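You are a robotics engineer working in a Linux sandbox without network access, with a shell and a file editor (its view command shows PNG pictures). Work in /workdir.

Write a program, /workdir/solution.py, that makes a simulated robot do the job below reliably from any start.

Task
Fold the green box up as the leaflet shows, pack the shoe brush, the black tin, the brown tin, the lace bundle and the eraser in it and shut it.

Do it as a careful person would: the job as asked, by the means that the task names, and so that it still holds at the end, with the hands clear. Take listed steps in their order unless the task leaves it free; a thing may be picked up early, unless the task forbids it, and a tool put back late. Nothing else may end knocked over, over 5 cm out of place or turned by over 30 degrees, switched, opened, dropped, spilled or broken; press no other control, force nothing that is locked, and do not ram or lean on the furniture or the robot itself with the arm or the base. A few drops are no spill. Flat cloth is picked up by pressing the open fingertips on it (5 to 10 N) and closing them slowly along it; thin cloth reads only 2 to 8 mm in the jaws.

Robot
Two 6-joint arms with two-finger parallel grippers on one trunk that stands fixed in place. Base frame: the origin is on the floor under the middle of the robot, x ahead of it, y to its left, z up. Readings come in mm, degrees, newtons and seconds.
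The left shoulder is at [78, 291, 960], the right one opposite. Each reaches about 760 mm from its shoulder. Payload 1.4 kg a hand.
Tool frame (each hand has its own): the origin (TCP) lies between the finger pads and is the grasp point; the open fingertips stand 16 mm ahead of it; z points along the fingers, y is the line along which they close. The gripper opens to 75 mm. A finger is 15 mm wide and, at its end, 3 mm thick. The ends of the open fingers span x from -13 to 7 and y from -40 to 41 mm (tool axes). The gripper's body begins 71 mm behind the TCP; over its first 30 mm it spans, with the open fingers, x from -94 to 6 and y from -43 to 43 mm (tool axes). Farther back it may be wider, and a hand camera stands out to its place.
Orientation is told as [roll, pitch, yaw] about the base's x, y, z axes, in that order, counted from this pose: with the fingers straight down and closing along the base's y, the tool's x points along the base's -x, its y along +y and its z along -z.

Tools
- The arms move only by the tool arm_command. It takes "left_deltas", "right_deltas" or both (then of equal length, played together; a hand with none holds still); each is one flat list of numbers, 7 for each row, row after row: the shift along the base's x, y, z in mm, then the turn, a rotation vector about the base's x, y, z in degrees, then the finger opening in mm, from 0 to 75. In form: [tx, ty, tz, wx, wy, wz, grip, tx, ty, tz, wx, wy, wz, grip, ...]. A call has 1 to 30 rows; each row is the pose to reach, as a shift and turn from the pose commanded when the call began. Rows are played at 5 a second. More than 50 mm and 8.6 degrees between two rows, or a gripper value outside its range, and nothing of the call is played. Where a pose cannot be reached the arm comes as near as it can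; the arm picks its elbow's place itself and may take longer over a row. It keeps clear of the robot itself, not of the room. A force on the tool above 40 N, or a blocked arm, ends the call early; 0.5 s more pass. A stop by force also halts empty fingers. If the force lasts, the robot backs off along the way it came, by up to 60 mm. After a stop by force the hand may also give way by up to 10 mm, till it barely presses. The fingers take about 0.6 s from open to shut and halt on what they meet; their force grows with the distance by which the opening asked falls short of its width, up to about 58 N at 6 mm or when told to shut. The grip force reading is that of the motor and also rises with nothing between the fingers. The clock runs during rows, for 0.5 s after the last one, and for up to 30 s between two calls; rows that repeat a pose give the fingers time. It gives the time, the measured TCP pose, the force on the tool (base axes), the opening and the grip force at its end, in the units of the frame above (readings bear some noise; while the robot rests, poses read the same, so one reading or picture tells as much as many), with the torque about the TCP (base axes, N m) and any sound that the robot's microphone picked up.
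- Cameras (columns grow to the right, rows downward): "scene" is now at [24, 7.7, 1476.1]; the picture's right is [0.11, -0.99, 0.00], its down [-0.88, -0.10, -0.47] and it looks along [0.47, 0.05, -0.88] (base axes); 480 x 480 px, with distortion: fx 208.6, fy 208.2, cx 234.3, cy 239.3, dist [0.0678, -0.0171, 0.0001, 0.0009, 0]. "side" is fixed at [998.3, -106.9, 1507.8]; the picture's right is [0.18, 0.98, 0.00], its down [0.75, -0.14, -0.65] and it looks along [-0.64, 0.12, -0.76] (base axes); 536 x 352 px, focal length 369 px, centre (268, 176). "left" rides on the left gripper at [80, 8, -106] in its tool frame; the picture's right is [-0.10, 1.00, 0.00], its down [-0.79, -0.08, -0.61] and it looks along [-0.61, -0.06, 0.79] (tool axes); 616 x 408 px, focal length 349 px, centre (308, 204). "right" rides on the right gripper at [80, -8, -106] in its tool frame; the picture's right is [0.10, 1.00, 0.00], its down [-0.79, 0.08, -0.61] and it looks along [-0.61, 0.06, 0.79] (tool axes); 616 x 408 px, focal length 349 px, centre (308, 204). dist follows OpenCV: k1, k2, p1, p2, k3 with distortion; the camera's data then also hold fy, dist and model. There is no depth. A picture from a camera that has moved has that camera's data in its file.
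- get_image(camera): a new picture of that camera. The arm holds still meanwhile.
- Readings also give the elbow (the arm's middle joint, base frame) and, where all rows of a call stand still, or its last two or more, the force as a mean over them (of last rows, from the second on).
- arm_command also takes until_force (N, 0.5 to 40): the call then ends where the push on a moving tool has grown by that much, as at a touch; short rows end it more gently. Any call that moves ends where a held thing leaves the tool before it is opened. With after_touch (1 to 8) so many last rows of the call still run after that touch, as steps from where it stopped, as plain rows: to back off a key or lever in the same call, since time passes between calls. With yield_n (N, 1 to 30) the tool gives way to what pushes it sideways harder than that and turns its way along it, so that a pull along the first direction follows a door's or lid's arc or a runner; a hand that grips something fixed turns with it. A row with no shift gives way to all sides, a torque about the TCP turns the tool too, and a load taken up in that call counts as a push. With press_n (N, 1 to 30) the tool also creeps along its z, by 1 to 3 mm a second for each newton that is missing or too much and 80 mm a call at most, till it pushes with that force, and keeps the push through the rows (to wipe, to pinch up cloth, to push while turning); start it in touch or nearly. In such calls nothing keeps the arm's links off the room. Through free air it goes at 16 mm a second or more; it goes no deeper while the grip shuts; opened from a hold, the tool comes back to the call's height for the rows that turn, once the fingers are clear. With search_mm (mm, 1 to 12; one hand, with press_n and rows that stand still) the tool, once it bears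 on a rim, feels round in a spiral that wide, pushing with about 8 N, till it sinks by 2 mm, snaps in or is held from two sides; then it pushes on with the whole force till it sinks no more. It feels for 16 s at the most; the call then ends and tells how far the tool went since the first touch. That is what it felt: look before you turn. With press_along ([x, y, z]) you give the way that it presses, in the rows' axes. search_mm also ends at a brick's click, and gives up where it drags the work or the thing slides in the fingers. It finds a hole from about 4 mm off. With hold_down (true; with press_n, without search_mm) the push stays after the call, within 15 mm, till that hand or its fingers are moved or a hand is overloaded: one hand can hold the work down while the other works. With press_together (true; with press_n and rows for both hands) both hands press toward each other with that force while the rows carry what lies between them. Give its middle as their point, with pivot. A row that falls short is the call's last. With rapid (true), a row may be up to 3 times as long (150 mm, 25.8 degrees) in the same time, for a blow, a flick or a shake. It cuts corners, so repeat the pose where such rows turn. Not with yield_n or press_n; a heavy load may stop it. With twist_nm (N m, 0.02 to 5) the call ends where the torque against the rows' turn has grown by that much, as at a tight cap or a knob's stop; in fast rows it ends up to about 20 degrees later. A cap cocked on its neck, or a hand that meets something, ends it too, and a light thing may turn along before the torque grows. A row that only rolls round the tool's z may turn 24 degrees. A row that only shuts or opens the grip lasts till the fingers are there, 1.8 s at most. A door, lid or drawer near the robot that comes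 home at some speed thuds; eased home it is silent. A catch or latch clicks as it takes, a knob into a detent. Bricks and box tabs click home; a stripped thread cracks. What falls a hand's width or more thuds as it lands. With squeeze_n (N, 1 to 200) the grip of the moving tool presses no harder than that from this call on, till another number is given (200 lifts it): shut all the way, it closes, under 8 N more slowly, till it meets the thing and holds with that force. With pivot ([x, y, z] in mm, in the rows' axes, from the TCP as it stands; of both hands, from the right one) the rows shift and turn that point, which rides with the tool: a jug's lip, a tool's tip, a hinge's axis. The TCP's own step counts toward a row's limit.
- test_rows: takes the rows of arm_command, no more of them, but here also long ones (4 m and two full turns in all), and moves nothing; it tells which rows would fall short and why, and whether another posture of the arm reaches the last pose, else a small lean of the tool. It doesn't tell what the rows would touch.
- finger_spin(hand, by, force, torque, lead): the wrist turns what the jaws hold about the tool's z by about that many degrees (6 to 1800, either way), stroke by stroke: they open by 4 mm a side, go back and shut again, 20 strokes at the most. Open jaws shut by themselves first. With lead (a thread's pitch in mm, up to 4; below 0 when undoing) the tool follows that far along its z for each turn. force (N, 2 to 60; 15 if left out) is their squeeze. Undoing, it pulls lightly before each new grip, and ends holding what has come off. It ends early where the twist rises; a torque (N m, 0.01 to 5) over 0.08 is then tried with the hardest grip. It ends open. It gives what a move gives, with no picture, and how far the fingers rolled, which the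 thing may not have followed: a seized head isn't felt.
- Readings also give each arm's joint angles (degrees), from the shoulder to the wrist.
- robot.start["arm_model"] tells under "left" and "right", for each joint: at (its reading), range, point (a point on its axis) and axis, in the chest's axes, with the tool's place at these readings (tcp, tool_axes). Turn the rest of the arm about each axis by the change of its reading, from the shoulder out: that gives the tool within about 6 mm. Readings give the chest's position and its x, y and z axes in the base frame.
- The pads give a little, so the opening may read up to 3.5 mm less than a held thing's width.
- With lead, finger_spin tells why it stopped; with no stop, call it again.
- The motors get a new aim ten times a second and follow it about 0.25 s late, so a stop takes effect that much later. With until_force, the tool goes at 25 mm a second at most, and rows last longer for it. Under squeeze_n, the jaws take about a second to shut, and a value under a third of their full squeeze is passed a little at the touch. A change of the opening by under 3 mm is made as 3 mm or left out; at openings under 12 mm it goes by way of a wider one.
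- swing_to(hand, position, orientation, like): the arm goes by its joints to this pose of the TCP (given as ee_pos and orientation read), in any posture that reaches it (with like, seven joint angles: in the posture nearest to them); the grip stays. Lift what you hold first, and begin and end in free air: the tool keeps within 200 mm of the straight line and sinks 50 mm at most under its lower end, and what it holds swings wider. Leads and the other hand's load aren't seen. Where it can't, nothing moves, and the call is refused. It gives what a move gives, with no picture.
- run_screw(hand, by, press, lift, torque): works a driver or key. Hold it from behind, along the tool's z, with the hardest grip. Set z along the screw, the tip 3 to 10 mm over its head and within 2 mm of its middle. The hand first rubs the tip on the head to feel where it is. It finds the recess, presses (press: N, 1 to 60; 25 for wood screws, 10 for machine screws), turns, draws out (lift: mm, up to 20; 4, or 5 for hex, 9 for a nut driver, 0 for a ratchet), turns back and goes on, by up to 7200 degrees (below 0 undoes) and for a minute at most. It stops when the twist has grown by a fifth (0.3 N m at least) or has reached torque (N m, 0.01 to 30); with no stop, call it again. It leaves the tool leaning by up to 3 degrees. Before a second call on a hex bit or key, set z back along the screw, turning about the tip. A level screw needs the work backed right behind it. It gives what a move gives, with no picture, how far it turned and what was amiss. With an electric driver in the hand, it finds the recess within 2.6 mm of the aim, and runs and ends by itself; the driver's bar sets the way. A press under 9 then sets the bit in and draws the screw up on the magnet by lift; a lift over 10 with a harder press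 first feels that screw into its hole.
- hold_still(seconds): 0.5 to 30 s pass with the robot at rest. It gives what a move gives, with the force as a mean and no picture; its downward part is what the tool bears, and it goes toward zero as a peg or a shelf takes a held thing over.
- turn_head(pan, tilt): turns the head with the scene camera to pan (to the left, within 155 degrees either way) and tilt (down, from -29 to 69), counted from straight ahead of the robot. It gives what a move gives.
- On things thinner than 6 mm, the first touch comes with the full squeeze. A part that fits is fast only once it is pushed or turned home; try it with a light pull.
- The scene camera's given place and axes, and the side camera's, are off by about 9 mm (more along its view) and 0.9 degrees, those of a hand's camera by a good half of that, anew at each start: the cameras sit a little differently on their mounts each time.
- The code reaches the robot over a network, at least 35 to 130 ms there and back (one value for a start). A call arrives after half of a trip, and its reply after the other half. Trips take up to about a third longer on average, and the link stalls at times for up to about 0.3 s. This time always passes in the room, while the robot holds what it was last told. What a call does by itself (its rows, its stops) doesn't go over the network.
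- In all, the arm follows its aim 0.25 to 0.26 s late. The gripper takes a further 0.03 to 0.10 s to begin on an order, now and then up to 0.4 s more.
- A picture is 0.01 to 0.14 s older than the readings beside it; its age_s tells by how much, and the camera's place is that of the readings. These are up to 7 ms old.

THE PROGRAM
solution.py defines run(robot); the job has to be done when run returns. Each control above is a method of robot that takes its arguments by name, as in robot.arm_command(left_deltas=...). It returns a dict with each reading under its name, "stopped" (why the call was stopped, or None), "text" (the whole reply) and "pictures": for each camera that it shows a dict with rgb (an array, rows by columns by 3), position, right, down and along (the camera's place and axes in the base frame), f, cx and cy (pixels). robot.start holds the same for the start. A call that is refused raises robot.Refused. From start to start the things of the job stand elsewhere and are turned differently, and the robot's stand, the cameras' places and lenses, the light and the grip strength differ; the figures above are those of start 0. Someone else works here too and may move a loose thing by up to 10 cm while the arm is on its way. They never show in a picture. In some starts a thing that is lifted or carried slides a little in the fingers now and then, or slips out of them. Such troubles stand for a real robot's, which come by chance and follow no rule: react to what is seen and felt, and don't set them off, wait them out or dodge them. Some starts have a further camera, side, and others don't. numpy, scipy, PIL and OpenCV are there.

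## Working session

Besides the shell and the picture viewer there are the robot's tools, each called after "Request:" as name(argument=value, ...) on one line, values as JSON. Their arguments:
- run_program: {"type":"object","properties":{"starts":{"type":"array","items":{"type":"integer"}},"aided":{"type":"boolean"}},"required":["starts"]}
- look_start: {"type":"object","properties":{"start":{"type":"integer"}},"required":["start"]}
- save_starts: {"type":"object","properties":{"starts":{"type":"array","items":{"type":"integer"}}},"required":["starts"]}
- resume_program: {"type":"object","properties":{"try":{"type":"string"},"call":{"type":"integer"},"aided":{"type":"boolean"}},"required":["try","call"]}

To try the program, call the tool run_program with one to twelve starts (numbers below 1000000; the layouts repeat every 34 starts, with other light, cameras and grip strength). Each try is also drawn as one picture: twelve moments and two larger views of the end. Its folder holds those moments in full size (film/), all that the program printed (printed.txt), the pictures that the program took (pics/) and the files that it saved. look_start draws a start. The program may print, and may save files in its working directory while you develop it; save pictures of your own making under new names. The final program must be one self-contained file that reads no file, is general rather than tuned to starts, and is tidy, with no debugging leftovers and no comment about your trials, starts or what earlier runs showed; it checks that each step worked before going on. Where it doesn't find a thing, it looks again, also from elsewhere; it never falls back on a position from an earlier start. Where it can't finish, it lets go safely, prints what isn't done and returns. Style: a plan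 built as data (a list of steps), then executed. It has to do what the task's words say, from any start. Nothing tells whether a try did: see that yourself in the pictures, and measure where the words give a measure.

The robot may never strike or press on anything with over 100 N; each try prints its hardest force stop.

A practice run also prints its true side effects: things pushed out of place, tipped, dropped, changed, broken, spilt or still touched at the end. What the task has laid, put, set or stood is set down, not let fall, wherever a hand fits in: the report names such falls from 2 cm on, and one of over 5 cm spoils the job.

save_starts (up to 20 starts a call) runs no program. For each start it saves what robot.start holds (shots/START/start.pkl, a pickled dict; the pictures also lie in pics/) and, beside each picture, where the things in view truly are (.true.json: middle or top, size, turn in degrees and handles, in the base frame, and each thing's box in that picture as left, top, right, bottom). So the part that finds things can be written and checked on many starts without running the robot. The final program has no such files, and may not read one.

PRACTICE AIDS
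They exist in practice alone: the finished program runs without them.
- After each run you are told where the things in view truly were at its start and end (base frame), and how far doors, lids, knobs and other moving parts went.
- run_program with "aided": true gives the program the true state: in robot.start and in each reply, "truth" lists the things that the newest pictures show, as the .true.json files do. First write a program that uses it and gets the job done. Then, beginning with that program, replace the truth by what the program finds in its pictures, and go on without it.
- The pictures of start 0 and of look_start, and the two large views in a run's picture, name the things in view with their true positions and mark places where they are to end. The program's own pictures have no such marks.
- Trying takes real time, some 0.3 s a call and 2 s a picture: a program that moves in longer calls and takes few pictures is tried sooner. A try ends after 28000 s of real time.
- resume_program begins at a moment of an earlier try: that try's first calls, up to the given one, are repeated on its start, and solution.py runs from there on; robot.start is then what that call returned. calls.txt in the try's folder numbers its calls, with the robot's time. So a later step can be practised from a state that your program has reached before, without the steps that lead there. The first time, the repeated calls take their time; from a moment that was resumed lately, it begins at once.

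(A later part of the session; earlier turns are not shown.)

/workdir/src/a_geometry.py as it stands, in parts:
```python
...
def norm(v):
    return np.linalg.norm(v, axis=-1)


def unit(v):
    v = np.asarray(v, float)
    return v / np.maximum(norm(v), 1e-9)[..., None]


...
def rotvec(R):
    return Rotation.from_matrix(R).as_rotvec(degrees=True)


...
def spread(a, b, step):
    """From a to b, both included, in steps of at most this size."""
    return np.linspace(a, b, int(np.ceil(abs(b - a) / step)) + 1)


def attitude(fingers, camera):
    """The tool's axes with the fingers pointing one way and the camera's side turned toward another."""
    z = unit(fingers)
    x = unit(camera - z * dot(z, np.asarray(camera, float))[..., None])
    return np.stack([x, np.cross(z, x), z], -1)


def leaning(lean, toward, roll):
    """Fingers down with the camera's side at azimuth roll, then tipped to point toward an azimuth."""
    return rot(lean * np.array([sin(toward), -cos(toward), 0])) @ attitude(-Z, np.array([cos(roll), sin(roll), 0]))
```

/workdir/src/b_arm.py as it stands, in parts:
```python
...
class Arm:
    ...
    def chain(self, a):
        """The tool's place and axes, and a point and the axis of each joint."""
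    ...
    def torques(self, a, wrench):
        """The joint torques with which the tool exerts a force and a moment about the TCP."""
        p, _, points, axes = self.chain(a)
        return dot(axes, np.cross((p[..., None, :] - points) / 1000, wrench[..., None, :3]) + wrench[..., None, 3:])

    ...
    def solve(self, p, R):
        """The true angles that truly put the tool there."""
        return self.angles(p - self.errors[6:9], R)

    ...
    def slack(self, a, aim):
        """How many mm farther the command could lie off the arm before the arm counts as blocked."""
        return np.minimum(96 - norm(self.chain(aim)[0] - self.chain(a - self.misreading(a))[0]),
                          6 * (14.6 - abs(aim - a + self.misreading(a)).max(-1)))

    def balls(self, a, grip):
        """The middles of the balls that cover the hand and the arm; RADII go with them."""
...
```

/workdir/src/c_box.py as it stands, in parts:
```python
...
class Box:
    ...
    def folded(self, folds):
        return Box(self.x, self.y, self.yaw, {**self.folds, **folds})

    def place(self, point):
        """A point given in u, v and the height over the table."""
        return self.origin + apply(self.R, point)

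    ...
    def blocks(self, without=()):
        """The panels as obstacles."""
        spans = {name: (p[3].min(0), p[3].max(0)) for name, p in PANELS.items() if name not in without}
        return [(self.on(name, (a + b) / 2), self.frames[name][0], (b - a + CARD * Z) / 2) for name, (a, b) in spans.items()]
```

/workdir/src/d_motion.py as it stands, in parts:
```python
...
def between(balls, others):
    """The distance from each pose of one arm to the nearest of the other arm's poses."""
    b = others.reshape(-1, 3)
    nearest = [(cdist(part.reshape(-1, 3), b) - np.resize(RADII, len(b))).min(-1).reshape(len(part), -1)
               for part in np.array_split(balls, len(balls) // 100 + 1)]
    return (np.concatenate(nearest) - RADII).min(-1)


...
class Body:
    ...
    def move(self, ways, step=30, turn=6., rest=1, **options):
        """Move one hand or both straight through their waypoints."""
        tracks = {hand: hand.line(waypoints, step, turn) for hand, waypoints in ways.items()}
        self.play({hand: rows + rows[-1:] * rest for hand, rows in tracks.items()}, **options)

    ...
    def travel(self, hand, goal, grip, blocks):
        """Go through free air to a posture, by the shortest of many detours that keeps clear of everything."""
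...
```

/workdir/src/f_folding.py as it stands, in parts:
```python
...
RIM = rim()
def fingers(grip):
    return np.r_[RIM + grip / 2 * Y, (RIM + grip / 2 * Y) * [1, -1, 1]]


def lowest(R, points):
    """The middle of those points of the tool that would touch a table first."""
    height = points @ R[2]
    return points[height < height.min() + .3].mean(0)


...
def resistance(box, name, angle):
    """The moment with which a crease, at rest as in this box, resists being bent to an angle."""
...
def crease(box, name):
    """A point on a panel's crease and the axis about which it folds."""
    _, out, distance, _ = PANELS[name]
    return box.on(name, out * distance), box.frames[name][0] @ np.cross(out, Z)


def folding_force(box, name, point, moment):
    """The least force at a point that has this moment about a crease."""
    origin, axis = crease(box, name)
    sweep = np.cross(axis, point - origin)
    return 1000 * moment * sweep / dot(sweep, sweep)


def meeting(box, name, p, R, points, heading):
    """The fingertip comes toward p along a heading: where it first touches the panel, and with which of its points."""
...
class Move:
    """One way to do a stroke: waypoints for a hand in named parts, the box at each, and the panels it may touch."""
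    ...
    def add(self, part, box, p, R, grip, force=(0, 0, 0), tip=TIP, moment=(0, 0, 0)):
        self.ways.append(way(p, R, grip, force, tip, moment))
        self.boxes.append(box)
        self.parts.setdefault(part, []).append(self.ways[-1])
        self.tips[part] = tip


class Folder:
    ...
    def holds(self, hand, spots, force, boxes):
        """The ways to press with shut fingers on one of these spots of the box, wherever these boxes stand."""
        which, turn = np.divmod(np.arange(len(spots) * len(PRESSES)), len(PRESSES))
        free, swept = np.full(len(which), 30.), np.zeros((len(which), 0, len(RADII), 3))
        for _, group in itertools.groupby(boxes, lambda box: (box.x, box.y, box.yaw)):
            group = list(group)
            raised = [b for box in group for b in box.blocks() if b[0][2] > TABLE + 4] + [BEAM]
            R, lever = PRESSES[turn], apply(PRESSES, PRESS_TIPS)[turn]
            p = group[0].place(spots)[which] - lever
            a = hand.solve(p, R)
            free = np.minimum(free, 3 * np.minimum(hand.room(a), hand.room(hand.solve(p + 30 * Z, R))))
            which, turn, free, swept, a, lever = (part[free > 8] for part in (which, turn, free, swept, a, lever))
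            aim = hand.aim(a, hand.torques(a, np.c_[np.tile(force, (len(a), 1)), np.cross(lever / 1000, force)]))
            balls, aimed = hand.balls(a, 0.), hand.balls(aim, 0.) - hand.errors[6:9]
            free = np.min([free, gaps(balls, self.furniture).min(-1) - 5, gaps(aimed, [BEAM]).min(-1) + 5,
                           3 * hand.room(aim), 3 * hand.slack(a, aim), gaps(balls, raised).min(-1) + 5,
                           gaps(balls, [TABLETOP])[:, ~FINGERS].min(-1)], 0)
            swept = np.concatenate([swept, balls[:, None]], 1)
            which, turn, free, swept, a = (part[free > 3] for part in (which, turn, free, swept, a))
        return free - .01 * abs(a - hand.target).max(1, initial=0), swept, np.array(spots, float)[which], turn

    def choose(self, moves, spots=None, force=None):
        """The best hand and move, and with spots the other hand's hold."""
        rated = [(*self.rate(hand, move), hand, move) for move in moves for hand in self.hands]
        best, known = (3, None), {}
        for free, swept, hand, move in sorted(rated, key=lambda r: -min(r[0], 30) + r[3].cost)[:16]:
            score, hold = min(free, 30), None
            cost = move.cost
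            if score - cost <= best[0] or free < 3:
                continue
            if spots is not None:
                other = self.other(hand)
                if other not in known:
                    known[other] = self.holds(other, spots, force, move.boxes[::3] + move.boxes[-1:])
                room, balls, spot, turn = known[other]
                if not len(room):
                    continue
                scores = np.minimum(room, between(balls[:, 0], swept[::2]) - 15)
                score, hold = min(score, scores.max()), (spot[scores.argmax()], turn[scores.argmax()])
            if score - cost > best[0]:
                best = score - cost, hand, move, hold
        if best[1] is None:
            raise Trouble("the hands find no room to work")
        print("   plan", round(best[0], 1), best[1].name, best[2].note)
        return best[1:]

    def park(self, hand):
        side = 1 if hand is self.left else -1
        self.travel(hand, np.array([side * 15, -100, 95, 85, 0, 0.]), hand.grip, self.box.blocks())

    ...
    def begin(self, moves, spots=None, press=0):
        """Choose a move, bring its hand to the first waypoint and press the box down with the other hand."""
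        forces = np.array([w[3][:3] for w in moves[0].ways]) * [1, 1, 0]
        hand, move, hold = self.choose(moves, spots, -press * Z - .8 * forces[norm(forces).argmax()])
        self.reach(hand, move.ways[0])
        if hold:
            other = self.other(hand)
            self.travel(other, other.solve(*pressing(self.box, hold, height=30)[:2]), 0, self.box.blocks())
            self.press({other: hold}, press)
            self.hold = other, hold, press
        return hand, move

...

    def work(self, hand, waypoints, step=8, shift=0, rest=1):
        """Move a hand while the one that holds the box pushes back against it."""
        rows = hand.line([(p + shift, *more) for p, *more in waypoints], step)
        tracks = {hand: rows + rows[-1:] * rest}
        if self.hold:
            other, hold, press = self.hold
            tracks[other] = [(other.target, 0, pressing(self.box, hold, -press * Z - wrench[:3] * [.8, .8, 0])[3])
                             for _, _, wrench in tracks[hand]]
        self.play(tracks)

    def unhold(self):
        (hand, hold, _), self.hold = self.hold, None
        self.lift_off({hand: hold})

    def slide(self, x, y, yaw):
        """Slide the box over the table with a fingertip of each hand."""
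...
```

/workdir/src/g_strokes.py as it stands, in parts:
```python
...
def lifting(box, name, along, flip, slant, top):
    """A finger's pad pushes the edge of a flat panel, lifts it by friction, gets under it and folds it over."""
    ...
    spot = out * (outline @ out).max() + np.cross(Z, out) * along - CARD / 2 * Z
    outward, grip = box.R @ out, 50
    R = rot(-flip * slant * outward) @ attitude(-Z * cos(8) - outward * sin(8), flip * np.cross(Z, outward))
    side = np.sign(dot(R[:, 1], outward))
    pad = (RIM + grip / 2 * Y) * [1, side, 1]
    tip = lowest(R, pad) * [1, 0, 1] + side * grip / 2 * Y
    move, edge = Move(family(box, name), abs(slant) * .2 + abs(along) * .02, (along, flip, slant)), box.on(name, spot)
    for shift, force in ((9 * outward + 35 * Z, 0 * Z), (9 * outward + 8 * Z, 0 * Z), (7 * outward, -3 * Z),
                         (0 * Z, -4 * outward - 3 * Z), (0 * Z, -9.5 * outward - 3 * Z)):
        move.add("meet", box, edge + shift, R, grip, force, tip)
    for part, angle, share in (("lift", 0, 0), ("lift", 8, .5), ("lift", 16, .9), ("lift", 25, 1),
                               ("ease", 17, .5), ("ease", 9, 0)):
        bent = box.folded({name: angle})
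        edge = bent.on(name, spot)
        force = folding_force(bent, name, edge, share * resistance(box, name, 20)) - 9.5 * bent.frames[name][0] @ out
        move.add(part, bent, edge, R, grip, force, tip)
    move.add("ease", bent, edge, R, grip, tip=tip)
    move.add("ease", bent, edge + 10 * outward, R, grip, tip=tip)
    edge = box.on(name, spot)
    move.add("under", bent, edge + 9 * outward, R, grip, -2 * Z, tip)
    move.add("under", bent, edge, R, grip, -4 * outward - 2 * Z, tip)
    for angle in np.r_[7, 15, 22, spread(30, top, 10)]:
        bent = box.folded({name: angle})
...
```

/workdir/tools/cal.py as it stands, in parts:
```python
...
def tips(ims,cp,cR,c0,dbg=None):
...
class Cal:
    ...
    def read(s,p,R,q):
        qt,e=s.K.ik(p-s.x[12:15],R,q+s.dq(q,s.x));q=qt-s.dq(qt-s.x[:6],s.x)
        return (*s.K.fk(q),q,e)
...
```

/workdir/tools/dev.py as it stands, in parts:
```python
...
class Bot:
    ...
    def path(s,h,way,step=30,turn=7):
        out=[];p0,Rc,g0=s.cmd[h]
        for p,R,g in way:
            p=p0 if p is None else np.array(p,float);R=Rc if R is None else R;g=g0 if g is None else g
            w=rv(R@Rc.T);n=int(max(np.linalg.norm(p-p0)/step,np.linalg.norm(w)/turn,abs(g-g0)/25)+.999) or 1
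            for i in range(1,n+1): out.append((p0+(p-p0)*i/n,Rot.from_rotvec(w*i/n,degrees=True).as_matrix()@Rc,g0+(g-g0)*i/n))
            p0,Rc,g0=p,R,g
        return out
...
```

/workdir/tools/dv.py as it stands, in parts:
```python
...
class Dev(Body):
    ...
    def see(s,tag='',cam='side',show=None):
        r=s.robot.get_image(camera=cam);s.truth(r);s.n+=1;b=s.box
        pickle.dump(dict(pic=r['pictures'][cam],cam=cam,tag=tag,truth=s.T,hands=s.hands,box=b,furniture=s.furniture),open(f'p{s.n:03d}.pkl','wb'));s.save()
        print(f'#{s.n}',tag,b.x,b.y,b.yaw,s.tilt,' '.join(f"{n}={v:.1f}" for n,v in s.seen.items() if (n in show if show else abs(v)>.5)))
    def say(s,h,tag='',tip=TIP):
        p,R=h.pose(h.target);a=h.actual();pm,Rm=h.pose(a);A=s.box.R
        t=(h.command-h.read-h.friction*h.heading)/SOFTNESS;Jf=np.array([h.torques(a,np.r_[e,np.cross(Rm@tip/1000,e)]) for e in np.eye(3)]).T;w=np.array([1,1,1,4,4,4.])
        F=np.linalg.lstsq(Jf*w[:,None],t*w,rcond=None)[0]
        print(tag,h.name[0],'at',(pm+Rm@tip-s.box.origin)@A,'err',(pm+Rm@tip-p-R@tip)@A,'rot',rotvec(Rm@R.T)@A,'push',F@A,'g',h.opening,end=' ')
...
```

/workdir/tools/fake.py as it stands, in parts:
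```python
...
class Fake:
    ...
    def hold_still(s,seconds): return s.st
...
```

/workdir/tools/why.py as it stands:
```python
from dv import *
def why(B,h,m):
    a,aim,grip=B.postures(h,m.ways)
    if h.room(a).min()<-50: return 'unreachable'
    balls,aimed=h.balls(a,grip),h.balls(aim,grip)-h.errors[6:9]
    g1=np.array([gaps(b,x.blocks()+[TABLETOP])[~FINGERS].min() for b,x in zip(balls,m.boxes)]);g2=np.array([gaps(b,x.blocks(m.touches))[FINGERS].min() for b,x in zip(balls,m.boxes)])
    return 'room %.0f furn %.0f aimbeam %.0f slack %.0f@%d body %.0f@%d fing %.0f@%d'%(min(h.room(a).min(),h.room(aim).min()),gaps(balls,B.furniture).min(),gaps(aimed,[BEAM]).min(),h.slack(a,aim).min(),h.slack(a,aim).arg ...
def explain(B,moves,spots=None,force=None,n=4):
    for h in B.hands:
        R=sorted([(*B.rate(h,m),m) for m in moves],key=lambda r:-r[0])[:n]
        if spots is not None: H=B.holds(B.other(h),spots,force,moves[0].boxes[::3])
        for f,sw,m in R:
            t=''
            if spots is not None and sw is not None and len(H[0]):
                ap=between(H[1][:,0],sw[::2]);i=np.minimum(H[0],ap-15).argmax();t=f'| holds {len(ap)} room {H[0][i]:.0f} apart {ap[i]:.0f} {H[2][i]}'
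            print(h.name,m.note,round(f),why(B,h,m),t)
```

```bash
cd /workdir; cat > solution.py <<'E'
import sys;sys.path.insert(0,'/workdir/tools')
from dv import *
class D(Dev,Folder): pass
def info(h):
    p,R=h.chain(h.command)[:2];q,S=h.chain(h.read)[:2]
    return f'{h.command-h.read} dist {norm(p-q):.0f} ang {norm(rotvec(R@S.T)):.1f}'
def run(robot):
    B=D(robot,12);h=B.right;B.park(B.left)
    spot=np.array((420,20,743.));R=leaning(30,42,222);tip=lowest(R,fingers(0));W=lambda *F:way(spot,R,0,F,tip)
    B.travel(h,h.solve(*way(spot+30*Z,R,0,tip=tip)[:2]),0,B.box.blocks());B.move({h:[W(0,0,-3)]},step=5)
    for N in(16,20,24,28):
        for tag,ws,rest in(('ramp',[W(0,0,-N)],1),('still',[W(0,0,-N)]*8,0),('osc',[W(1.5*(-1)**i,0,-N) for i in range(8)],1),('side',[W(-4,4,-N)],1),('side2',[W(4,-4,-N)],1),('more',[W(0,0,-N)]+[W(0,0,-N-.3*i) for i in range(8)],1)):
            try: B.move({h:ws},rest=rest);t=info(h)
            except Trouble as e: print(N,tag,'STOP');B.move({h:[W(0,0,0)]});break
            if tag in('ramp','more'): print(N,tag,t)
        B.move({h:[W(0,0,-3)]})
    B.move({h:[W(0,0,0),way(spot+30*Z,R,0,tip=tip)]})
E
python3 tools/fake.py 12 2>&1| tail -1
```

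```text
rows 241 cpu 0.18757867813110352
```

Request:
run_program(starts=[12], aided=true)

```text
start 12: the program ran to its end; ended at 62 s after 30 calls; force stops 0; side effects: none; picture: runs/030_start12/film.png
truly, at the start (base frame, mm): green box middle [339.0, 81.0, 741.0], turned 39.0 degrees; shoe brush middle [586.0, -159.0, 760.0], turned -49.0 degrees; green box inside top [338.0, 82.0, 743.0], turned 39.0 degrees; black tin middle [628.0, -63.0, 759.0], turned -49.0 degrees; brown tin middle [687.0, -131.0, 759.0], turned -49.0 degrees; lace bundle middle [484.0, -194.0, 758.0], turned -49.0 degrees; eraser middle [548.0, -268.0, 759.0], turned -49.0 degrees; green box left side middle [239.0, 0.0, 741.0], turned to 0.0 degrees (shut 90.0, open 0.0); green box back wall middle [264.0, 173.0, 741.0], turned to -0.0 degrees (shut 90.0, open 0.0); green box left back ear middle [165.0, 92.0, 741.0], turned to 0.0 degrees (shut 90.0, open 0.0); green box left front ear middle [313.0, -91.0, 741.0], turned to -0.0 degrees (shut 90.0, open 0.0); green box front wall middle [413.0, -11.0, 741.0], turned to -0.0 degrees (shut 90.0, open 0.0); green box right side middle [438.0, 161.0, 741.0], turned to 0.0 degrees (shut 90.0, open 0.0); green box right back ear middle [364.0, 253.0, 741.0], turned to 0.0 degrees (shut 90.0, open 0.0); green box lid middle [193.0, 261.0, 741.0], turned to 0.0 degrees (shut 90.0, open 0.0); green box wall top middle [432.0, -34.0, 741.0], turned to -0.0 degrees (shut 90.0, open 0.0)
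truly, at the end (base frame, mm): green box middle [341.0, 83.0, 742.0], turned 39.0 degrees; shoe brush middle [586.0, -159.0, 760.0], turned -49.0 degrees; green box inside top [340.0, 85.0, 743.0], turned 39.0 degrees; black tin middle [628.0, -63.0, 759.0], turned -49.0 degrees; brown tin middle [687.0, -131.0, 759.0], turned -49.0 degrees; lace bundle middle [484.0, -194.0, 758.0], turned -49.0 degrees; eraser middle [548.0, -268.0, 759.0], turned -49.0 degrees; green box front wall middle [416.0, -8.0, 741.0], turned to 0.0 degrees (shut 90.0, open 0.0); green box wall top middle [434.0, -31.0, 742.0], turned to 0.1 degrees (shut 90.0, open 0.0); green box inner wall middle [453.0, -54.0, 742.0], turned to -0.0 degrees (shut 90.0, open 0.0); green box right front ear middle [514.0, 73.0, 742.0], turned to 0.1 degrees (shut 90.0, open 0.0); green box left front ear middle [316.0, -89.0, 742.0], turned to 0.1 degrees (shut 90.0, open 0.0); green box right side middle [440.0, 164.0, 742.0], turned to 0.0 degrees (shut 90.0, open 0.0); green box left side middle [241.0, 2.0, 742.0], turned to 0.0 degrees (shut 90.0, open 0.0); green box back wall middle [266.0, 175.0, 742.0], turned to -0.0 degrees (shut 90.0, open 0.0); goods board middle [582.0, -162.0, 744.0], turned -49.0 degrees
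truly, parts that move: green box left side turns from 90 (shut) to 0 (open) degrees: 0 at the start, 0 to 0 on the way, 0 at the end; green box back wall turns from 90 (shut) to 0 (open) degrees: -0 at the start, -0.2 to -0 on the way, -0 at the end; green box left back ear turns from 90 (shut) to 0 (open) degrees: 0 at the start, 0 to 0 on the way, 0 at the end; green box left front ear turns from 90 (shut) to 0 (open) degrees: -0 at the start, -0 to 0.1 on the way, 0.1 at the end; green box front wall turns from 90 (shut) to 0 (open) degrees: -0 at the start, -0 to 0.1 on the way, 0 at the end; green box right side turns from 90 (shut) to 0 (open) degrees: 0 at the start, 0 to 0 on the way, 0 at the end; green box right back ear turns from 90 (shut) to 0 (open) degrees: 0 at the start, 0 to 0 on the way, 0 at the end; green box lid turns from 90 (shut) to 0 (open) degrees: 0 at the start, 0 to 0 on the way, 0 at the end
16 ramp [ 0.   6.6  3.1  4.7 -0.1  0. ] dist 94 ang 14.3
16 more [-0.1  7.4  3.4  5.6  0.2  0. ] dist 105 ang 16.4
20 ramp [0.  7.8 3.9 6.  0.1 0.1] dist 114 ang 17.7
20 more [0.  8.1 4.4 6.6 0.  0.1] dist 121 ang 19.1
24 ramp [0.  8.7 4.5 7.8 0.  0.1] dist 130 ang 20.9
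24 more [-0.1  9.4  4.8  8.8  0.3  0.1] dist 142 ang 23.1
28 ramp [-0.1  9.9  5.6  9.2  0.2  0.1] dist 152 ang 24.7
   !! ['stops so far: 1', 'stopped in row 9 (right hand): the arm was blocked (hand on something outside); the commanded pose is now the measured one']
28 osc STOP
   !! ['stops so far: 1']
   !! ['stops so far: 1']
   !! ['stops so far: 1']
```

```bash
cd /workdir; python3 - <<'E'
s=open('src/b_arm.py').read()
s=s.replace('96 - norm','135 - norm').replace('14.6 - abs','18.5 - abs')
open('src/b_arm.py','w').write(s)
s=open('src/g_strokes.py').read()
s=s.replace('-9.5 * outward','-11 * outward').replace('- 9.5 * bent','- 11 * bent')
open('src/g_strokes.py','w').write(s)
s=open('src/f_folding.py').read()
s=s.replace('shift=0, rest=1','shift=0, rest=3').replace('[.8, .8, 0]','[.7, .7, 0]').replace('- .8 * forces','- .7 * forces')
s=s.replace('''                scores = np.minimum(room, between(balls[:, 0], swept[::2]) - 15)
''','''                twist = np.max([abs(np.cross((p - self.box.place(spot)) / 1000, w[:3])[:, 2] + w[5]) for p, _, _, w in move.ways], 0)
                scores = np.minimum(np.minimum(room, between(balls[:, 0], swept[::2]) - 15), 70 - 100 * twist)
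''')
open('src/f_folding.py','w').write(s)
E
cat > solution.py <<'E'
import sys;sys.path.insert(0,'/workdir/tools')
from dv import *
class D(Dev,Folder): pass
def side(B,name,s):
        moves=[lifting(B.box,name,v,f,sl,155) for v in(-70,-35,0,35,70) for f in(1,-1) for sl in(0,12,24,36)]
        h,m=B.begin(moves,[(-s*u,v,3) for u in(0,40) for v in(-60,-20,20,60)],19);shift=0
        print(B.hold[1][0],m.tips['meet'])
        for part,step in(('meet',8),('lift',4),('ease',6),('under',8),('fold',6)):
            B.work(h,m.parts[part],step,shift);B.say(h,part,m.tips[part]);B.see('',h.name,[name])
            if part=='meet': shift=h.at(0*Z)-m.parts[part][-1][0];shift=shift*Z
        robot=B.robot;robot.hold_still(seconds=8);B.see('waited','side')
        B.work(h,m.parts['leave'],10,shift);B.unhold();B.see('end')
def run(robot):
    B=D(robot,12);B.see()
    side(B,'right',1)
    B.slide(385,110,42);b=B.box;B.see()
    if robot.__class__.__name__=='Fake': B.box=b.folded({'right':83})
    side(B,'left',-1)
E
python3 tools/fake.py 12 2>&1| grep -E 'plan|rows|Err|Trou|^\[|File'
```

```text
   plan 20.4 left (-35, 1, 24)
[-40. -60.   3.] [ 6.5 25.  16. ]
   plan 10.9 right (0, -1, 0)
[40. 20.  3.] [  0.2 -25.   16. ]
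rows 572 cpu 12.110297441482544
```

Request:
run_program(starts=[12], aided=true)

```text
start 12: the program crashed; ended at 26 s after 10 calls; force stops 0; side effects: kit box is still touched; picture: runs/031_start12/film.png
truly, at the start (base frame, mm): green box middle [339.0, 81.0, 741.0], turned 39.0 degrees; shoe brush middle [586.0, -159.0, 760.0], turned -49.0 degrees; green box inside top [338.0, 82.0, 743.0], turned 39.0 degrees; black tin middle [628.0, -63.0, 759.0], turned -49.0 degrees; brown tin middle [687.0, -131.0, 759.0], turned -49.0 degrees; lace bundle middle [484.0, -194.0, 758.0], turned -49.0 degrees; eraser middle [548.0, -268.0, 759.0], turned -49.0 degrees; green box left side middle [239.0, 0.0, 741.0], turned to 0.0 degrees (shut 90.0, open 0.0); green box back wall middle [264.0, 173.0, 741.0], turned to -0.0 degrees (shut 90.0, open 0.0); green box left back ear middle [165.0, 92.0, 741.0], turned to 0.0 degrees (shut 90.0, open 0.0); green box left front ear middle [313.0, -91.0, 741.0], turned to -0.0 degrees (shut 90.0, open 0.0); green box front wall middle [413.0, -11.0, 741.0], turned to -0.0 degrees (shut 90.0, open 0.0); green box right side middle [438.0, 161.0, 741.0], turned to 0.0 degrees (shut 90.0, open 0.0); green box right back ear middle [364.0, 253.0, 741.0], turned to 0.0 degrees (shut 90.0, open 0.0); green box lid middle [193.0, 261.0, 741.0], turned to 0.0 degrees (shut 90.0, open 0.0); green box wall top middle [432.0, -34.0, 741.0], turned to -0.0 degrees (shut 90.0, open 0.0)
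truly, at the end (base frame, mm): green box middle [343.0, 85.0, 741.0], turned 39.0 degrees; shoe brush middle [586.0, -159.0, 760.0], turned -49.0 degrees; green box inside top [342.0, 86.0, 743.0], turned 39.0 degrees; black tin middle [628.0, -63.0, 759.0], turned -49.0 degrees; brown tin middle [687.0, -131.0, 759.0], turned -49.0 degrees; lace bundle middle [484.0, -194.0, 758.0], turned -49.0 degrees; eraser middle [548.0, -268.0, 759.0], turned -49.0 degrees; green box right side middle [443.0, 166.0, 742.0], turned to 0.1 degrees (shut 90.0, open 0.0); green box front wall middle [417.0, -7.0, 742.0], turned to 0.0 degrees (shut 90.0, open 0.0); green box right front ear middle [517.0, 74.0, 742.0], turned to 0.0 degrees (shut 90.0, open 0.0); green box left front ear middle [317.0, -87.0, 742.0], turned to 0.0 degrees (shut 90.0, open 0.0); green box left side middle [243.0, 5.0, 742.0], turned to 0.1 degrees (shut 90.0, open 0.0); green box wall top middle [436.0, -30.0, 742.0], turned to -0.0 degrees (shut 90.0, open 0.0); green box inner wall middle [455.0, -53.0, 742.0], turned to -0.0 degrees (shut 90.0, open 0.0); green box right back ear middle [369.0, 257.0, 742.0], turned to 0.1 degrees (shut 90.0, open 0.0); green box back wall middle [269.0, 177.0, 742.0], turned to 0.0 degrees (shut 90.0, open 0.0)
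truly, parts that move: green box left side turns from 90 (shut) to 0 (open) degrees: 0 at the start, 0 to 0.1 on the way, 0.1 at the end; green box back wall turns from 90 (shut) to 0 (open) degrees: -0 at the start, -0 to -0 on the way, 0 at the end; green box left back ear turns from 90 (shut) to 0 (open) degrees: 0 at the start, 0 to 0 on the way, 0 at the end; green box left front ear turns from 90 (shut) to 0 (open) degrees: -0 at the start, -0 to -0 on the way, 0 at the end; green box front wall turns from 90 (shut) to 0 (open) degrees: -0 at the start, -0 to -0 on the way, 0 at the end; green box right side turns from 90 (shut) to 0 (open) degrees: 0 at the start, 0 to 0.1 on the way, 0.1 at the end; green box right back ear turns from 90 (shut) to 0 (open) degrees: 0 at the start, 0 to 0.1 on the way, 0.1 at the end; green box lid turns from 90 (shut) to 0 (open) degrees: 0 at the start, 0 to 0 on the way, 0 at the end
#1  339.0 81.0 39.0 (0, 741.0) 
   plan 20.4 left (-35, 1, 24)
[-40. -60.   3.] [ 6.5 25.  16. ]
meet l at [152.2 -33.2  -0.1] err [-2.2  1.8 -0.1] rot [-0.   0.7  0.4] push [-10.7  -0.1  -3.5] g 50.8 #2  339.0 81.0 39.0 (0, 741.0) right=-0.0
lift l at [ 69.7 -12.   16. ] err [-80.3  23.   -6.7] rot [ 5.5 14.8 -2.5] push [-1.  -0.3 -0.8] g 49.9 #3  342.0 85.0 39.0 (0, 741.0) right=0.1
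   !! ['stops so far: 1', 'stopped in row 13 (right hand): the arm was blocked; the commanded pose is now the measured one']
Traceback (most recent call last):
  File "solution.py", line 15, in run
    side(B,'right',1)
    ~~~~^^^^^^^^^^^^^
  File "solution.py", line 9, in side
    B.work(h,m.parts[part],step,shift);B.say(h,part,m.tips[part]);B.see('',h.name,[name])
    ~~~~~~^^^^^^^^^^^^^^^^^^^^^^^^^^^^
  File "/workdir/src/f_folding.py", line 198, in work
    self.play(tracks)
    ~~~~~~~~~^^^^^^^^
  File "/workdir/tools/dv.py", line 27, in play
    try: Body.play(s,*a,**k)
         ~~~~~~~~~^^^^^^^^^^
  File "/workdir/src/d_motion.py", line 121, in play
    raise Trouble(f"a move was cut short: {self.reply['stopped'] or short[0]}")
dv.Trouble: a move was cut short: stopped in row 13 (right hand): the arm was blocked; the commanded pose is now the measured one
```

```bash
cd /workdir; sed -i 's/135 - norm/140 - norm/; s/18.5 - abs/14.4 - abs/' src/b_arm.py; cat > solution.py <<'E'
import sys;sys.path.insert(0,'/workdir/tools')
from dv import *
class D(Dev,Folder): pass
def run(robot):
    B=D(robot,12);h=B.left;name='right';box=Box(339,81,39);m=lifting(box,name,-35,1,24,155);tip=m.tips['meet'];R=m.ways[0][1];spot=(154.4,-35,-1.5)
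    for th in(0,2,4,6,8,10,12,14,17,20,24):
        b=box.folded({name:th});e=b.on(name,spot);F=folding_force(b,name,e,resistance(box,name,th))-11*b.frames[name][0]@X
        B.work(h,[way(e,R,50,F,tip)],4,rest=1);B.say(h,th,tip);B.see('',h.name,[name])
        if h.at(tip)@box.R@X-e@box.R@X<-15: break
E
```

```text
(no output)
```

Request:
resume_program(try="runs/031_start12", call=6, aided=true)

```text
start 12: the program ran to its end; ended at 31 s after 20 calls; force stops 0; side effects: kit box is still touched; picture: runs/032_start12/film.png
truly, at the start (base frame, mm): green box middle [339.0, 81.0, 741.0], turned 39.0 degrees; shoe brush middle [586.0, -159.0, 760.0], turned -49.0 degrees; green box inside top [338.0, 82.0, 743.0], turned 39.0 degrees; black tin middle [628.0, -63.0, 759.0], turned -49.0 degrees; brown tin middle [687.0, -131.0, 759.0], turned -49.0 degrees; lace bundle middle [484.0, -194.0, 758.0], turned -49.0 degrees; eraser middle [548.0, -268.0, 759.0], turned -49.0 degrees; green box left side middle [239.0, 0.0, 741.0], turned to 0.0 degrees (shut 90.0, open 0.0); green box back wall middle [264.0, 173.0, 741.0], turned to -0.0 degrees (shut 90.0, open 0.0); green box left back ear middle [165.0, 92.0, 741.0], turned to 0.0 degrees (shut 90.0, open 0.0); green box left front ear middle [313.0, -91.0, 741.0], turned to -0.0 degrees (shut 90.0, open 0.0); green box front wall middle [413.0, -11.0, 741.0], turned to -0.0 degrees (shut 90.0, open 0.0); green box right side middle [438.0, 161.0, 741.0], turned to 0.0 degrees (shut 90.0, open 0.0); green box right back ear middle [364.0, 253.0, 741.0], turned to 0.0 degrees (shut 90.0, open 0.0); green box lid middle [193.0, 261.0, 741.0], turned to 0.0 degrees (shut 90.0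, open 0.0); green box wall top middle [432.0, -34.0, 741.0], turned to -0.0 degrees (shut 90.0, open 0.0)
truly, at the end (base frame, mm): green box middle [343.0, 85.0, 741.0], turned 39.0 degrees; shoe brush middle [586.0, -159.0, 760.0], turned -49.0 degrees; green box inside top [342.0, 86.0, 743.0], turned 39.0 degrees; black tin middle [628.0, -63.0, 759.0], turned -49.0 degrees; brown tin middle [687.0, -131.0, 759.0], turned -49.0 degrees; lace bundle middle [484.0, -194.0, 758.0], turned -49.0 degrees; eraser middle [548.0, -268.0, 759.0], turned -49.0 degrees; green box front wall middle [417.0, -7.0, 742.0], turned to 0.0 degrees (shut 90.0, open 0.0); green box right side middle [442.0, 166.0, 742.0], turned to 0.1 degrees (shut 90.0, open 0.0); green box left front ear middle [317.0, -87.0, 742.0], turned to 0.0 degrees (shut 90.0, open 0.0); green box left side middle [243.0, 4.0, 742.0], turned to 0.0 degrees (shut 90.0, open 0.0); green box wall top middle [436.0, -30.0, 742.0], turned to -0.0 degrees (shut 90.0, open 0.0); green box inner wall middle [455.0, -53.0, 742.0], turned to -0.0 degrees (shut 90.0, open 0.0); green box right front ear middle [516.0, 75.0, 742.0], turned to 0.0 degrees (shut 90.0, open 0.0); green box back wall middle [268.0, 177.0, 741.0], turned to 0.0 degrees (shut 90.0, open 0.0); green box right back ear middle [368.0, 257.0, 742.0], turned to 0.1 degrees (shut 90.0, open 0.0)
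truly, parts that move: green box left side turns from 90 (shut) to 0 (open) degrees: 0 at the start, 0 to 0 on the way, 0 at the end; green box back wall turns from 90 (shut) to 0 (open) degrees: -0 at the start, -0 to -0 on the way, 0 at the end; green box left back ear turns from 90 (shut) to 0 (open) degrees: 0 at the start, 0 to 0 on the way, 0 at the end; green box left front ear turns from 90 (shut) to 0 (open) degrees: -0 at the start, -0 to -0 on the way, 0 at the end; green box front wall turns from 90 (shut) to 0 (open) degrees: -0 at the start, -0 to -0 on the way, 0 at the end; green box right side turns from 90 (shut) to 0 (open) degrees: 0 at the start, 0 to 14.4 on the way, 0.1 at the end; green box right back ear turns from 90 (shut) to 0 (open) degrees: 0 at the start, 0 to 0.1 on the way, 0.1 at the end; green box lid turns from 90 (shut) to 0 (open) degrees: 0 at the start, 0 to 0 on the way, 0 at the end
resumed 0.8
0 l at [152.1 -33.   -0.1] err [-2.3  2.  -0.1] rot [0.2 0.4 0.3] push [-10.8  -0.2  -0.6] g 50.8 #1  339.0 81.0 39.0 (0, 741.0) right=-0.0
2 l at [152.  -32.9   0.1] err [-2.4  2.1 -1.7] rot [0.2 0.4 0.3] push [-10.9   0.1   0.5] g 51.0 #2  339.0 81.0 39.0 (0, 741.0) right=0.0
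4 l at [152.3 -33.1   2.2] err [-2.1  1.9 -1.5] rot [0.4 0.6 0.3] push [-10.8  -0.1   0.4] g 51.0 #3  339.0 81.0 39.0 (0, 741.0) right=2.4
6 l at [152.3 -33.    3.5] err [-2.  2. -2.] rot [0.4 0.5 0.2] push [-10.9  -0.    1. ] g 51.0 #4  339.0 81.0 39.0 (0, 741.0) right=3.2
8 l at [151.9 -32.9   5.4] err [-2.2  2.1 -2. ] rot [0.6 0.6 0.2] push [-10.9  -0.2   1. ] g 51.0 #5  339.0 81.0 39.0 (0, 741.0) right=5.6
10 l at [151.9 -33.1   7.2] err [-2.   1.9 -2. ] rot [0.6 0.7 0.2] push [-11.   -0.2   1.2] g 51.0 #6  339.0 81.0 39.0 (0, 741.0) right=7.1
12 l at [151.6 -33.    9.5] err [-2.   2.  -1.6] rot [0.6 0.7 0.2] push [-11.1  -0.3   1.1] g 51.0 #7  339.0 81.0 39.0 (0, 741.0) right=9.5
14 l at [151.4 -33.1  11.3] err [-1.8  1.9 -1.6] rot [0.6 0.6 0.1] push [-11.3  -0.3   1.3] g 51.0 #8  339.0 81.0 39.0 (0, 741.0) right=11.6
17 l at [150.7 -33.3  13.8] err [-1.8  1.7 -1.7] rot [0.7 0.3 0.2] push [-11.7  -0.2   1.6] g 51.0 #9  339.0 81.0 39.0 (0, 741.0) right=14.4
20 l at [ 73.5 -18.3  15.1] err [-78.2  16.7  -3.1] rot [ 4.7 13.8 -3. ] push [-1.2 -0.2 -1.1] g 49.9 #10  343.0 85.0 39.0 (0, 741.0) right=0.1
```

```bash
cd /workdir; cat > src/g_strokes.py <<'E'
# ---------------------------------------------------------------- the strokes


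def family(name):
    """A panel, its parent and all that hangs on it."""
    names = [name]
    for other, panel in PANELS.items():
        if panel[0] in names:
            names.append(other)
    return names + [PANELS[name][0]]


def bent(box, name, angle, load=1):
    """The box with a panel pushed to an angle at the far edge; the creases on the way to that edge give a little."""
    give = min(angle - box.folds[name], 15) * load
    more = {"front": {"top": .6, "inner": .5}}.get(name, {})
    return box.folded({name: angle, **{other: box.folds[other] + share * give for other, share in more.items()}})


def lifting(box, name, leaf, spot, flip, slant, stages):
    """A finger's pad pushes the edge of a flat panel and lifts it by friction.

    Each stage bends the crease farther, lets it spring back and so leaves the finger more room under the edge.
    """
    out, spot, grip = PANELS[leaf][1], np.array([*spot, -CARD / 2]), 50
    outward = box.R @ out
    R = rot(-flip * slant * outward) @ attitude(-Z * cos(8) - outward * sin(8), flip * np.cross(Z, outward))
    side = np.sign(dot(R[:, 1], outward))
    pad = (RIM + grip / 2 * Y) * [1, side, 1]
    end = lowest(R, pad) * [1, 0, 1] + side * grip / 2 * Y
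    move = Move(family(name), .8 * slant, (spot[:2], flip, slant))
    move.add("near", box, box.on(leaf, spot) + 9 * outward + 35 * Z, R, grip, tip=end)
    for stage, (top, squeeze) in enumerate(stages):
        edge = box.on(leaf, spot)
        depth = min(edge[2] - TABLE, 12)
        down = -3 * Z * (depth < 12)
        for shift, force in ((9 * outward + 6 * Z, 0 * Z), (7 * outward, down), (0 * Z, down - squeeze * outward)):
            move.add(f"meet {stage}", box, edge - depth * Z + shift, R, grip, force, end)

        def push(part, angle, load):
            now = bent(box, name, angle, load)
            axes, p = now.frames[leaf][0], now.on(leaf, spot)
            tip = end - depth * Z / cos(slant)
            if axes[2, 2] < 0:
                p, tip = meeting(now, leaf, now.on(leaf, spot - depth * out), R, pad, axes[:, 2])
            force = folding_force(now, name, p, load * resistance(box, name, angle))
            force -= squeeze * np.interp(angle, [25, 65], [1, 0]) * unit(p - crease(now, name)[0] - dot(p - crease(now, name)[0], crease(now, name)[1]) * crease(now, name)[1])
            move.add(part, now, p, R, grip, force, tip)

        for angle in spread(box.folds[name], top, top / 12 + 3):
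            push(f"lift {stage}", angle, 1)
        rest = .57 * top - 5 * (top < 100)
        for angle in spread(top, rest - 20 * (top > 100), 15)[1:]:
            push(f"ease {stage}", angle, max((angle - rest) / (top - rest), 0) * .8)
        box = box.folded({name: rest})
        p, R, grip, _ = move.ways[-1]
        move.add(f"ease {stage}", move.boxes[-1], p, R, grip, tip=0 * Z)
        move.add(f"ease {stage}", box, p + 10 * outward, R, grip, tip=0 * Z)
    move.add("away", box, p + 15 * outward + 40 * Z, R, grip, tip=0 * Z)
    return move


def pushing(box, name, spot, R, top):
    """Shut fingers push a panel round its crease, and go back the same way."""
    spot, shut, rest = np.array([*spot, -CARD / 2]), fingers(0), box.folds[name]
    move = Move([name])

    def push(part, angle, load, off=0, up=0):
        now = box.folded({name: angle})
        normal = now.frames[name][0][:, 2]
        p, tip = meeting(now, name, now.on(name, spot), R, shut, normal)
        move.add(part, now, p - off * normal + up * Z, R, 0, folding_force(now, name, p, load * resistance(box, name, angle)), tip)

    push("near", rest, 0, 12, 45)
    push("push", rest, 0, 12)
    for angle in spread(rest, top, 14):
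        push("push", angle, 1)
    for angle in spread(top, .55 * top, 20)[1:]:
        push("ease", angle, 0)
    push("ease", angle, 0, 10)
    push("ease", angle, 0, 10, 45)
    return move
E
python3 - <<'E'
s=open('/workdir/src/f_folding.py').read()
s=s.replace('''            aim = hand.aim(a, hand.torques(a, np.c_[np.tile(force, (len(a), 1)), np.cross(lever / 1000, force)]))
''','''            aim, plain = (hand.aim(a, hand.torques(a, np.c_[np.tile(f, (len(a), 1)), np.cross(lever / 1000, f)]))
                          for f in (force, force * Z))
''').replace("3 * hand.slack(a, aim), gaps","3 * hand.slack(a, np.array([aim, plain])).min(0), gaps")
s=s.replace("shift=0, rest=3","shift=0, rest=1")
open('/workdir/src/f_folding.py','w').write(s)
E
cat > tools/ops.py <<'E'
from why import *
class D(Dev,Folder): pass
def fake(B): return B.robot.__class__.__name__=='Fake'
def lift(B,name,moves,spots,n,wait=8):
    h,m=B.begin(moves,spots,18);shift=0;print(B.hold[1][0])
    for k in range(n):
        for part,step in(('meet',8),('lift',5),('ease',8)):
            part+=f' {k}';B.work(h,m.parts[part],step,shift)
            if part=='meet 0': shift=(h.at(0*Z)-m.parts[part][-1][0])*Z
            if part[0]=='l': B.robot.hold_still(seconds=wait if k==n-1 else 1.5);B.say(h,part,m.tips[part])
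            if part[0]!='m': B.see(part,h.name,None)
    B.work(h,m.parts['away'],12);B.unhold();B.see('end')
    if fake(B): B.box=m.boxes[-1]
def side(B,name):
    s=PANELS[name][1][0]
    moves=[lifting(B.box,name,name,(s*154.4,v),f,sl,((16,10),(45,7.5),(155,5))) for v in(-70,-35,0,35,70) for f in(1,-1) for sl in(0,12,24)]
    lift(B,name,moves,[(-s*u,v,3) for u in(0,40) for v in(-60,-20,20,60)],3)
E
cat > solution.py <<'E'
import sys;sys.path.insert(0,'/workdir/tools')
from ops import *
def run(robot):
    B=D(robot,12);B.see()
    side(B,'right')
    B.slide(385,110,42);b=B.box;B.see()
    if fake(B): B.box=b.folded({'right':83})
    side(B,'left')
E
python3 tools/fake.py 12 2>&1| grep -E 'plan|rows|Err|Trou|^\[|File'
```

```text
   plan 16.0 left (array([154.4, -70. ]), 1, 0)
[-40. -20.   3.]
   plan 4.6 right (array([-154.4,    0. ]), 1, 0)
[ 40. -20.   3.]
rows 672 cpu 8.100728750228882
```

Request:
run_program(starts=[12], aided=true)

```text
start 12: the program crashed; ended at 93 s after 37 calls; force stops 0; side effects: none; picture: runs/033_start12/film.png
truly, at the start (base frame, mm): green box middle [339.0, 81.0, 741.0], turned 39.0 degrees; shoe brush middle [586.0, -159.0, 760.0], turned -49.0 degrees; green box inside top [338.0, 82.0, 743.0], turned 39.0 degrees; black tin middle [628.0, -63.0, 759.0], turned -49.0 degrees; brown tin middle [687.0, -131.0, 759.0], turned -49.0 degrees; lace bundle middle [484.0, -194.0, 758.0], turned -49.0 degrees; eraser middle [548.0, -268.0, 759.0], turned -49.0 degrees; green box left side middle [239.0, 0.0, 741.0], turned to 0.0 degrees (shut 90.0, open 0.0); green box back wall middle [264.0, 173.0, 741.0], turned to -0.0 degrees (shut 90.0, open 0.0); green box left back ear middle [165.0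, 92.0, 741.0], turned to 0.0 degrees (shut 90.0, open 0.0); green box left front ear middle [313.0, -91.0, 741.0], turned to -0.0 degrees (shut 90.0, open 0.0); green box front wall middle [413.0, -11.0, 741.0], turned to -0.0 degrees (shut 90.0, open 0.0); green box right side middle [438.0, 161.0, 741.0], turned to 0.0 degrees (shut 90.0, open 0.0); green box right back ear middle [364.0, 253.0, 741.0], turned to 0.0 degrees (shut 90.0, open 0.0); green box lid middle [193.0, 261.0, 741.0], turned to 0.0 degrees (shut 90.0, open 0.0); green box wall top middle [432.0, -34.0, 741.0], turned to -0.0 degrees (shut 90.0, open 0.0)
truly, at the end (base frame, mm): green box middle [375.0, 106.0, 742.0], turned 42.0 degrees; shoe brush middle [586.0, -159.0, 760.0], turned -49.0 degrees; green box inside top [374.0, 107.0, 743.0], turned 42.0 degrees; black tin middle [628.0, -63.0, 759.0], turned -49.0 degrees; brown tin middle [687.0, -131.0, 759.0], turned -49.0 degrees; lace bundle middle [484.0, -194.0, 758.0], turned -49.0 degrees; eraser middle [548.0, -268.0, 759.0], turned -49.0 degrees; green box inner wall middle [493.0, -27.0, 742.0], turned to 0.0 degrees (shut 90.0, open 0.0); green box wall top middle [474.0, -5.0, 742.0], turned to -0.1 degrees (shut 90.0, open 0.0); green box back wall middle [296.0, 194.0, 742.0], turned to 0.0 degrees (shut 90.0, open 0.0); green box front wall middle [454.0, 17.0, 742.0], turned to 0.0 degrees (shut 90.0, open 0.0); green box left side middle [279.0, 20.0, 742.0], turned to 0.2 degrees (shut 90.0, open 0.0); green box left back ear middle [201.0, 108.0, 742.0], turned to 0.4 degrees (shut 90.0, open 0.0); green box left front ear middle [358.0, -67.0, 742.0], turned to 0.0 degrees (shut 90.0, open 0.0); green box right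 front ear middle [532.0, 89.0, 768.0], turned to -0.9 degrees (shut 90.0, open 0.0); green box right side middle [453.0, 176.0, 768.0], turned to 81.7 degrees (shut 90.0, open 0.0)
truly, parts that move: green box left side turns from 90 (shut) to 0 (open) degrees: 0 at the start, 0 to 0.2 on the way, 0.2 at the end; green box back wall turns from 90 (shut) to 0 (open) degrees: -0 at the start, -0 to -0 on the way, 0 at the end; green box left back ear turns from 90 (shut) to 0 (open) degrees: 0 at the start, 0 to 0.4 on the way, 0.4 at the end; green box left front ear turns from 90 (shut) to 0 (open) degrees: -0 at the start, -0 to -0 on the way, 0 at the end; green box front wall turns from 90 (shut) to 0 (open) degrees: -0 at the start, -0 to -0 on the way, 0 at the end; green box right side turns from 90 (shut) to 0 (open) degrees: 0 at the start, 0 to 139.4 on the way, 81.7 at the end; green box right back ear turns from 90 (shut) to 0 (open) degrees: 0 at the start, -0.9 to 0 on the way, -0.9 at the end; green box lid turns from 90 (shut) to 0 (open) degrees: 0 at the start, 0 to 0 on the way, -0 at the end
#1  339.0 81.0 39.0 (0, 741.0) 
   plan 16.0 left (array([154.4, -70. ]), 1, 0)
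[-40. -20.   3.]
lift 0 l at [151.2 -70.6  14.6] err [-1.6 -0.6  0.1] rot [-0.2  0.7  0.1] push [-10.4   0.2   1.7] g 51.0 #2 lift 0 339.0 81.0 39.0 (0, 741.0) right=15.5
#3 ease 0 339.0 81.0 39.0 (0, 741.0) right=1.4
lift 1 l at [142.1 -69.7  37. ] err [ 2.1  0.3 -0.6] rot [-0.2 -0.5  0.1] push [-7.3  0.2  2.2] g 50.5 #4 lift 1 339.0 81.0 39.0 (0, 741.0) right=40.2
#5 ease 1 339.0 81.0 39.0 (0, 741.0) right=18.2
lift 2 l at [ 71.1 -68.3  28.1] err [7.  1.7 7.8] rot [ 0.4 -1.3  0.4] push [-2.7 -0.5 -6.3] g 50.2 #6 lift 2 339.0 81.0 39.0 (0, 741.0) right front ear=-9.9 right=139.4
#7 ease 2 339.0 81.0 39.0 (0, 741.0) right front ear=-0.9 right=82.4
#8 end 339.0 81.0 39.0 (0, 741.0) right front ear=-0.9 right=82.4 right back ear=-0.9
   !! ['right hand out of reach, approached as far as the arm can: row 1 (row 1: the arm would meet the other arm; short by 29.0 mm and 0.0 degrees)']
#9  375.0 106.0 42.0 (0, 742.0) right front ear=-0.9 right=81.7
Traceback (most recent call last):
  File "solution.py", line 8, in run
    side(B,'left')
    ~~~~^^^^^^^^^^
  File "/workdir/tools/ops.py", line 17, in side
    lift(B,name,moves,[(-s*u,v,3) for u in(0,40) for v in(-60,-20,20,60)],3)
    ~~~~^^^^^^^^^^^^^^^^^^^^^^^^^^^^^^^^^^^^^^^^^^^^^^^^^^^^^^^^^^^^^^^^^^^^
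  File "/workdir/tools/ops.py", line 5, in lift
    h,m=B.begin(moves,spots,18);shift=0;print(B.hold[1][0])
        ~~~~~~~^^^^^^^^^^^^^^^^
  File "/workdir/src/f_folding.py", line 175, in begin
    hand, move, hold = self.choose(moves, spots, -press * Z - .7 * forces[norm(forces).argmax()])
                       ~~~~~~~~~~~^^^^^^^^^^^^^^^^^^^^^^^^^^^^^^^^^^^^^^^^^^^^^^^^^^^^^^^^^^^^^^^
  File "/workdir/src/f_folding.py", line 153, in choose
    raise Trouble("the hands find no room to work")
dv.Trouble: the hands find no room to work
```

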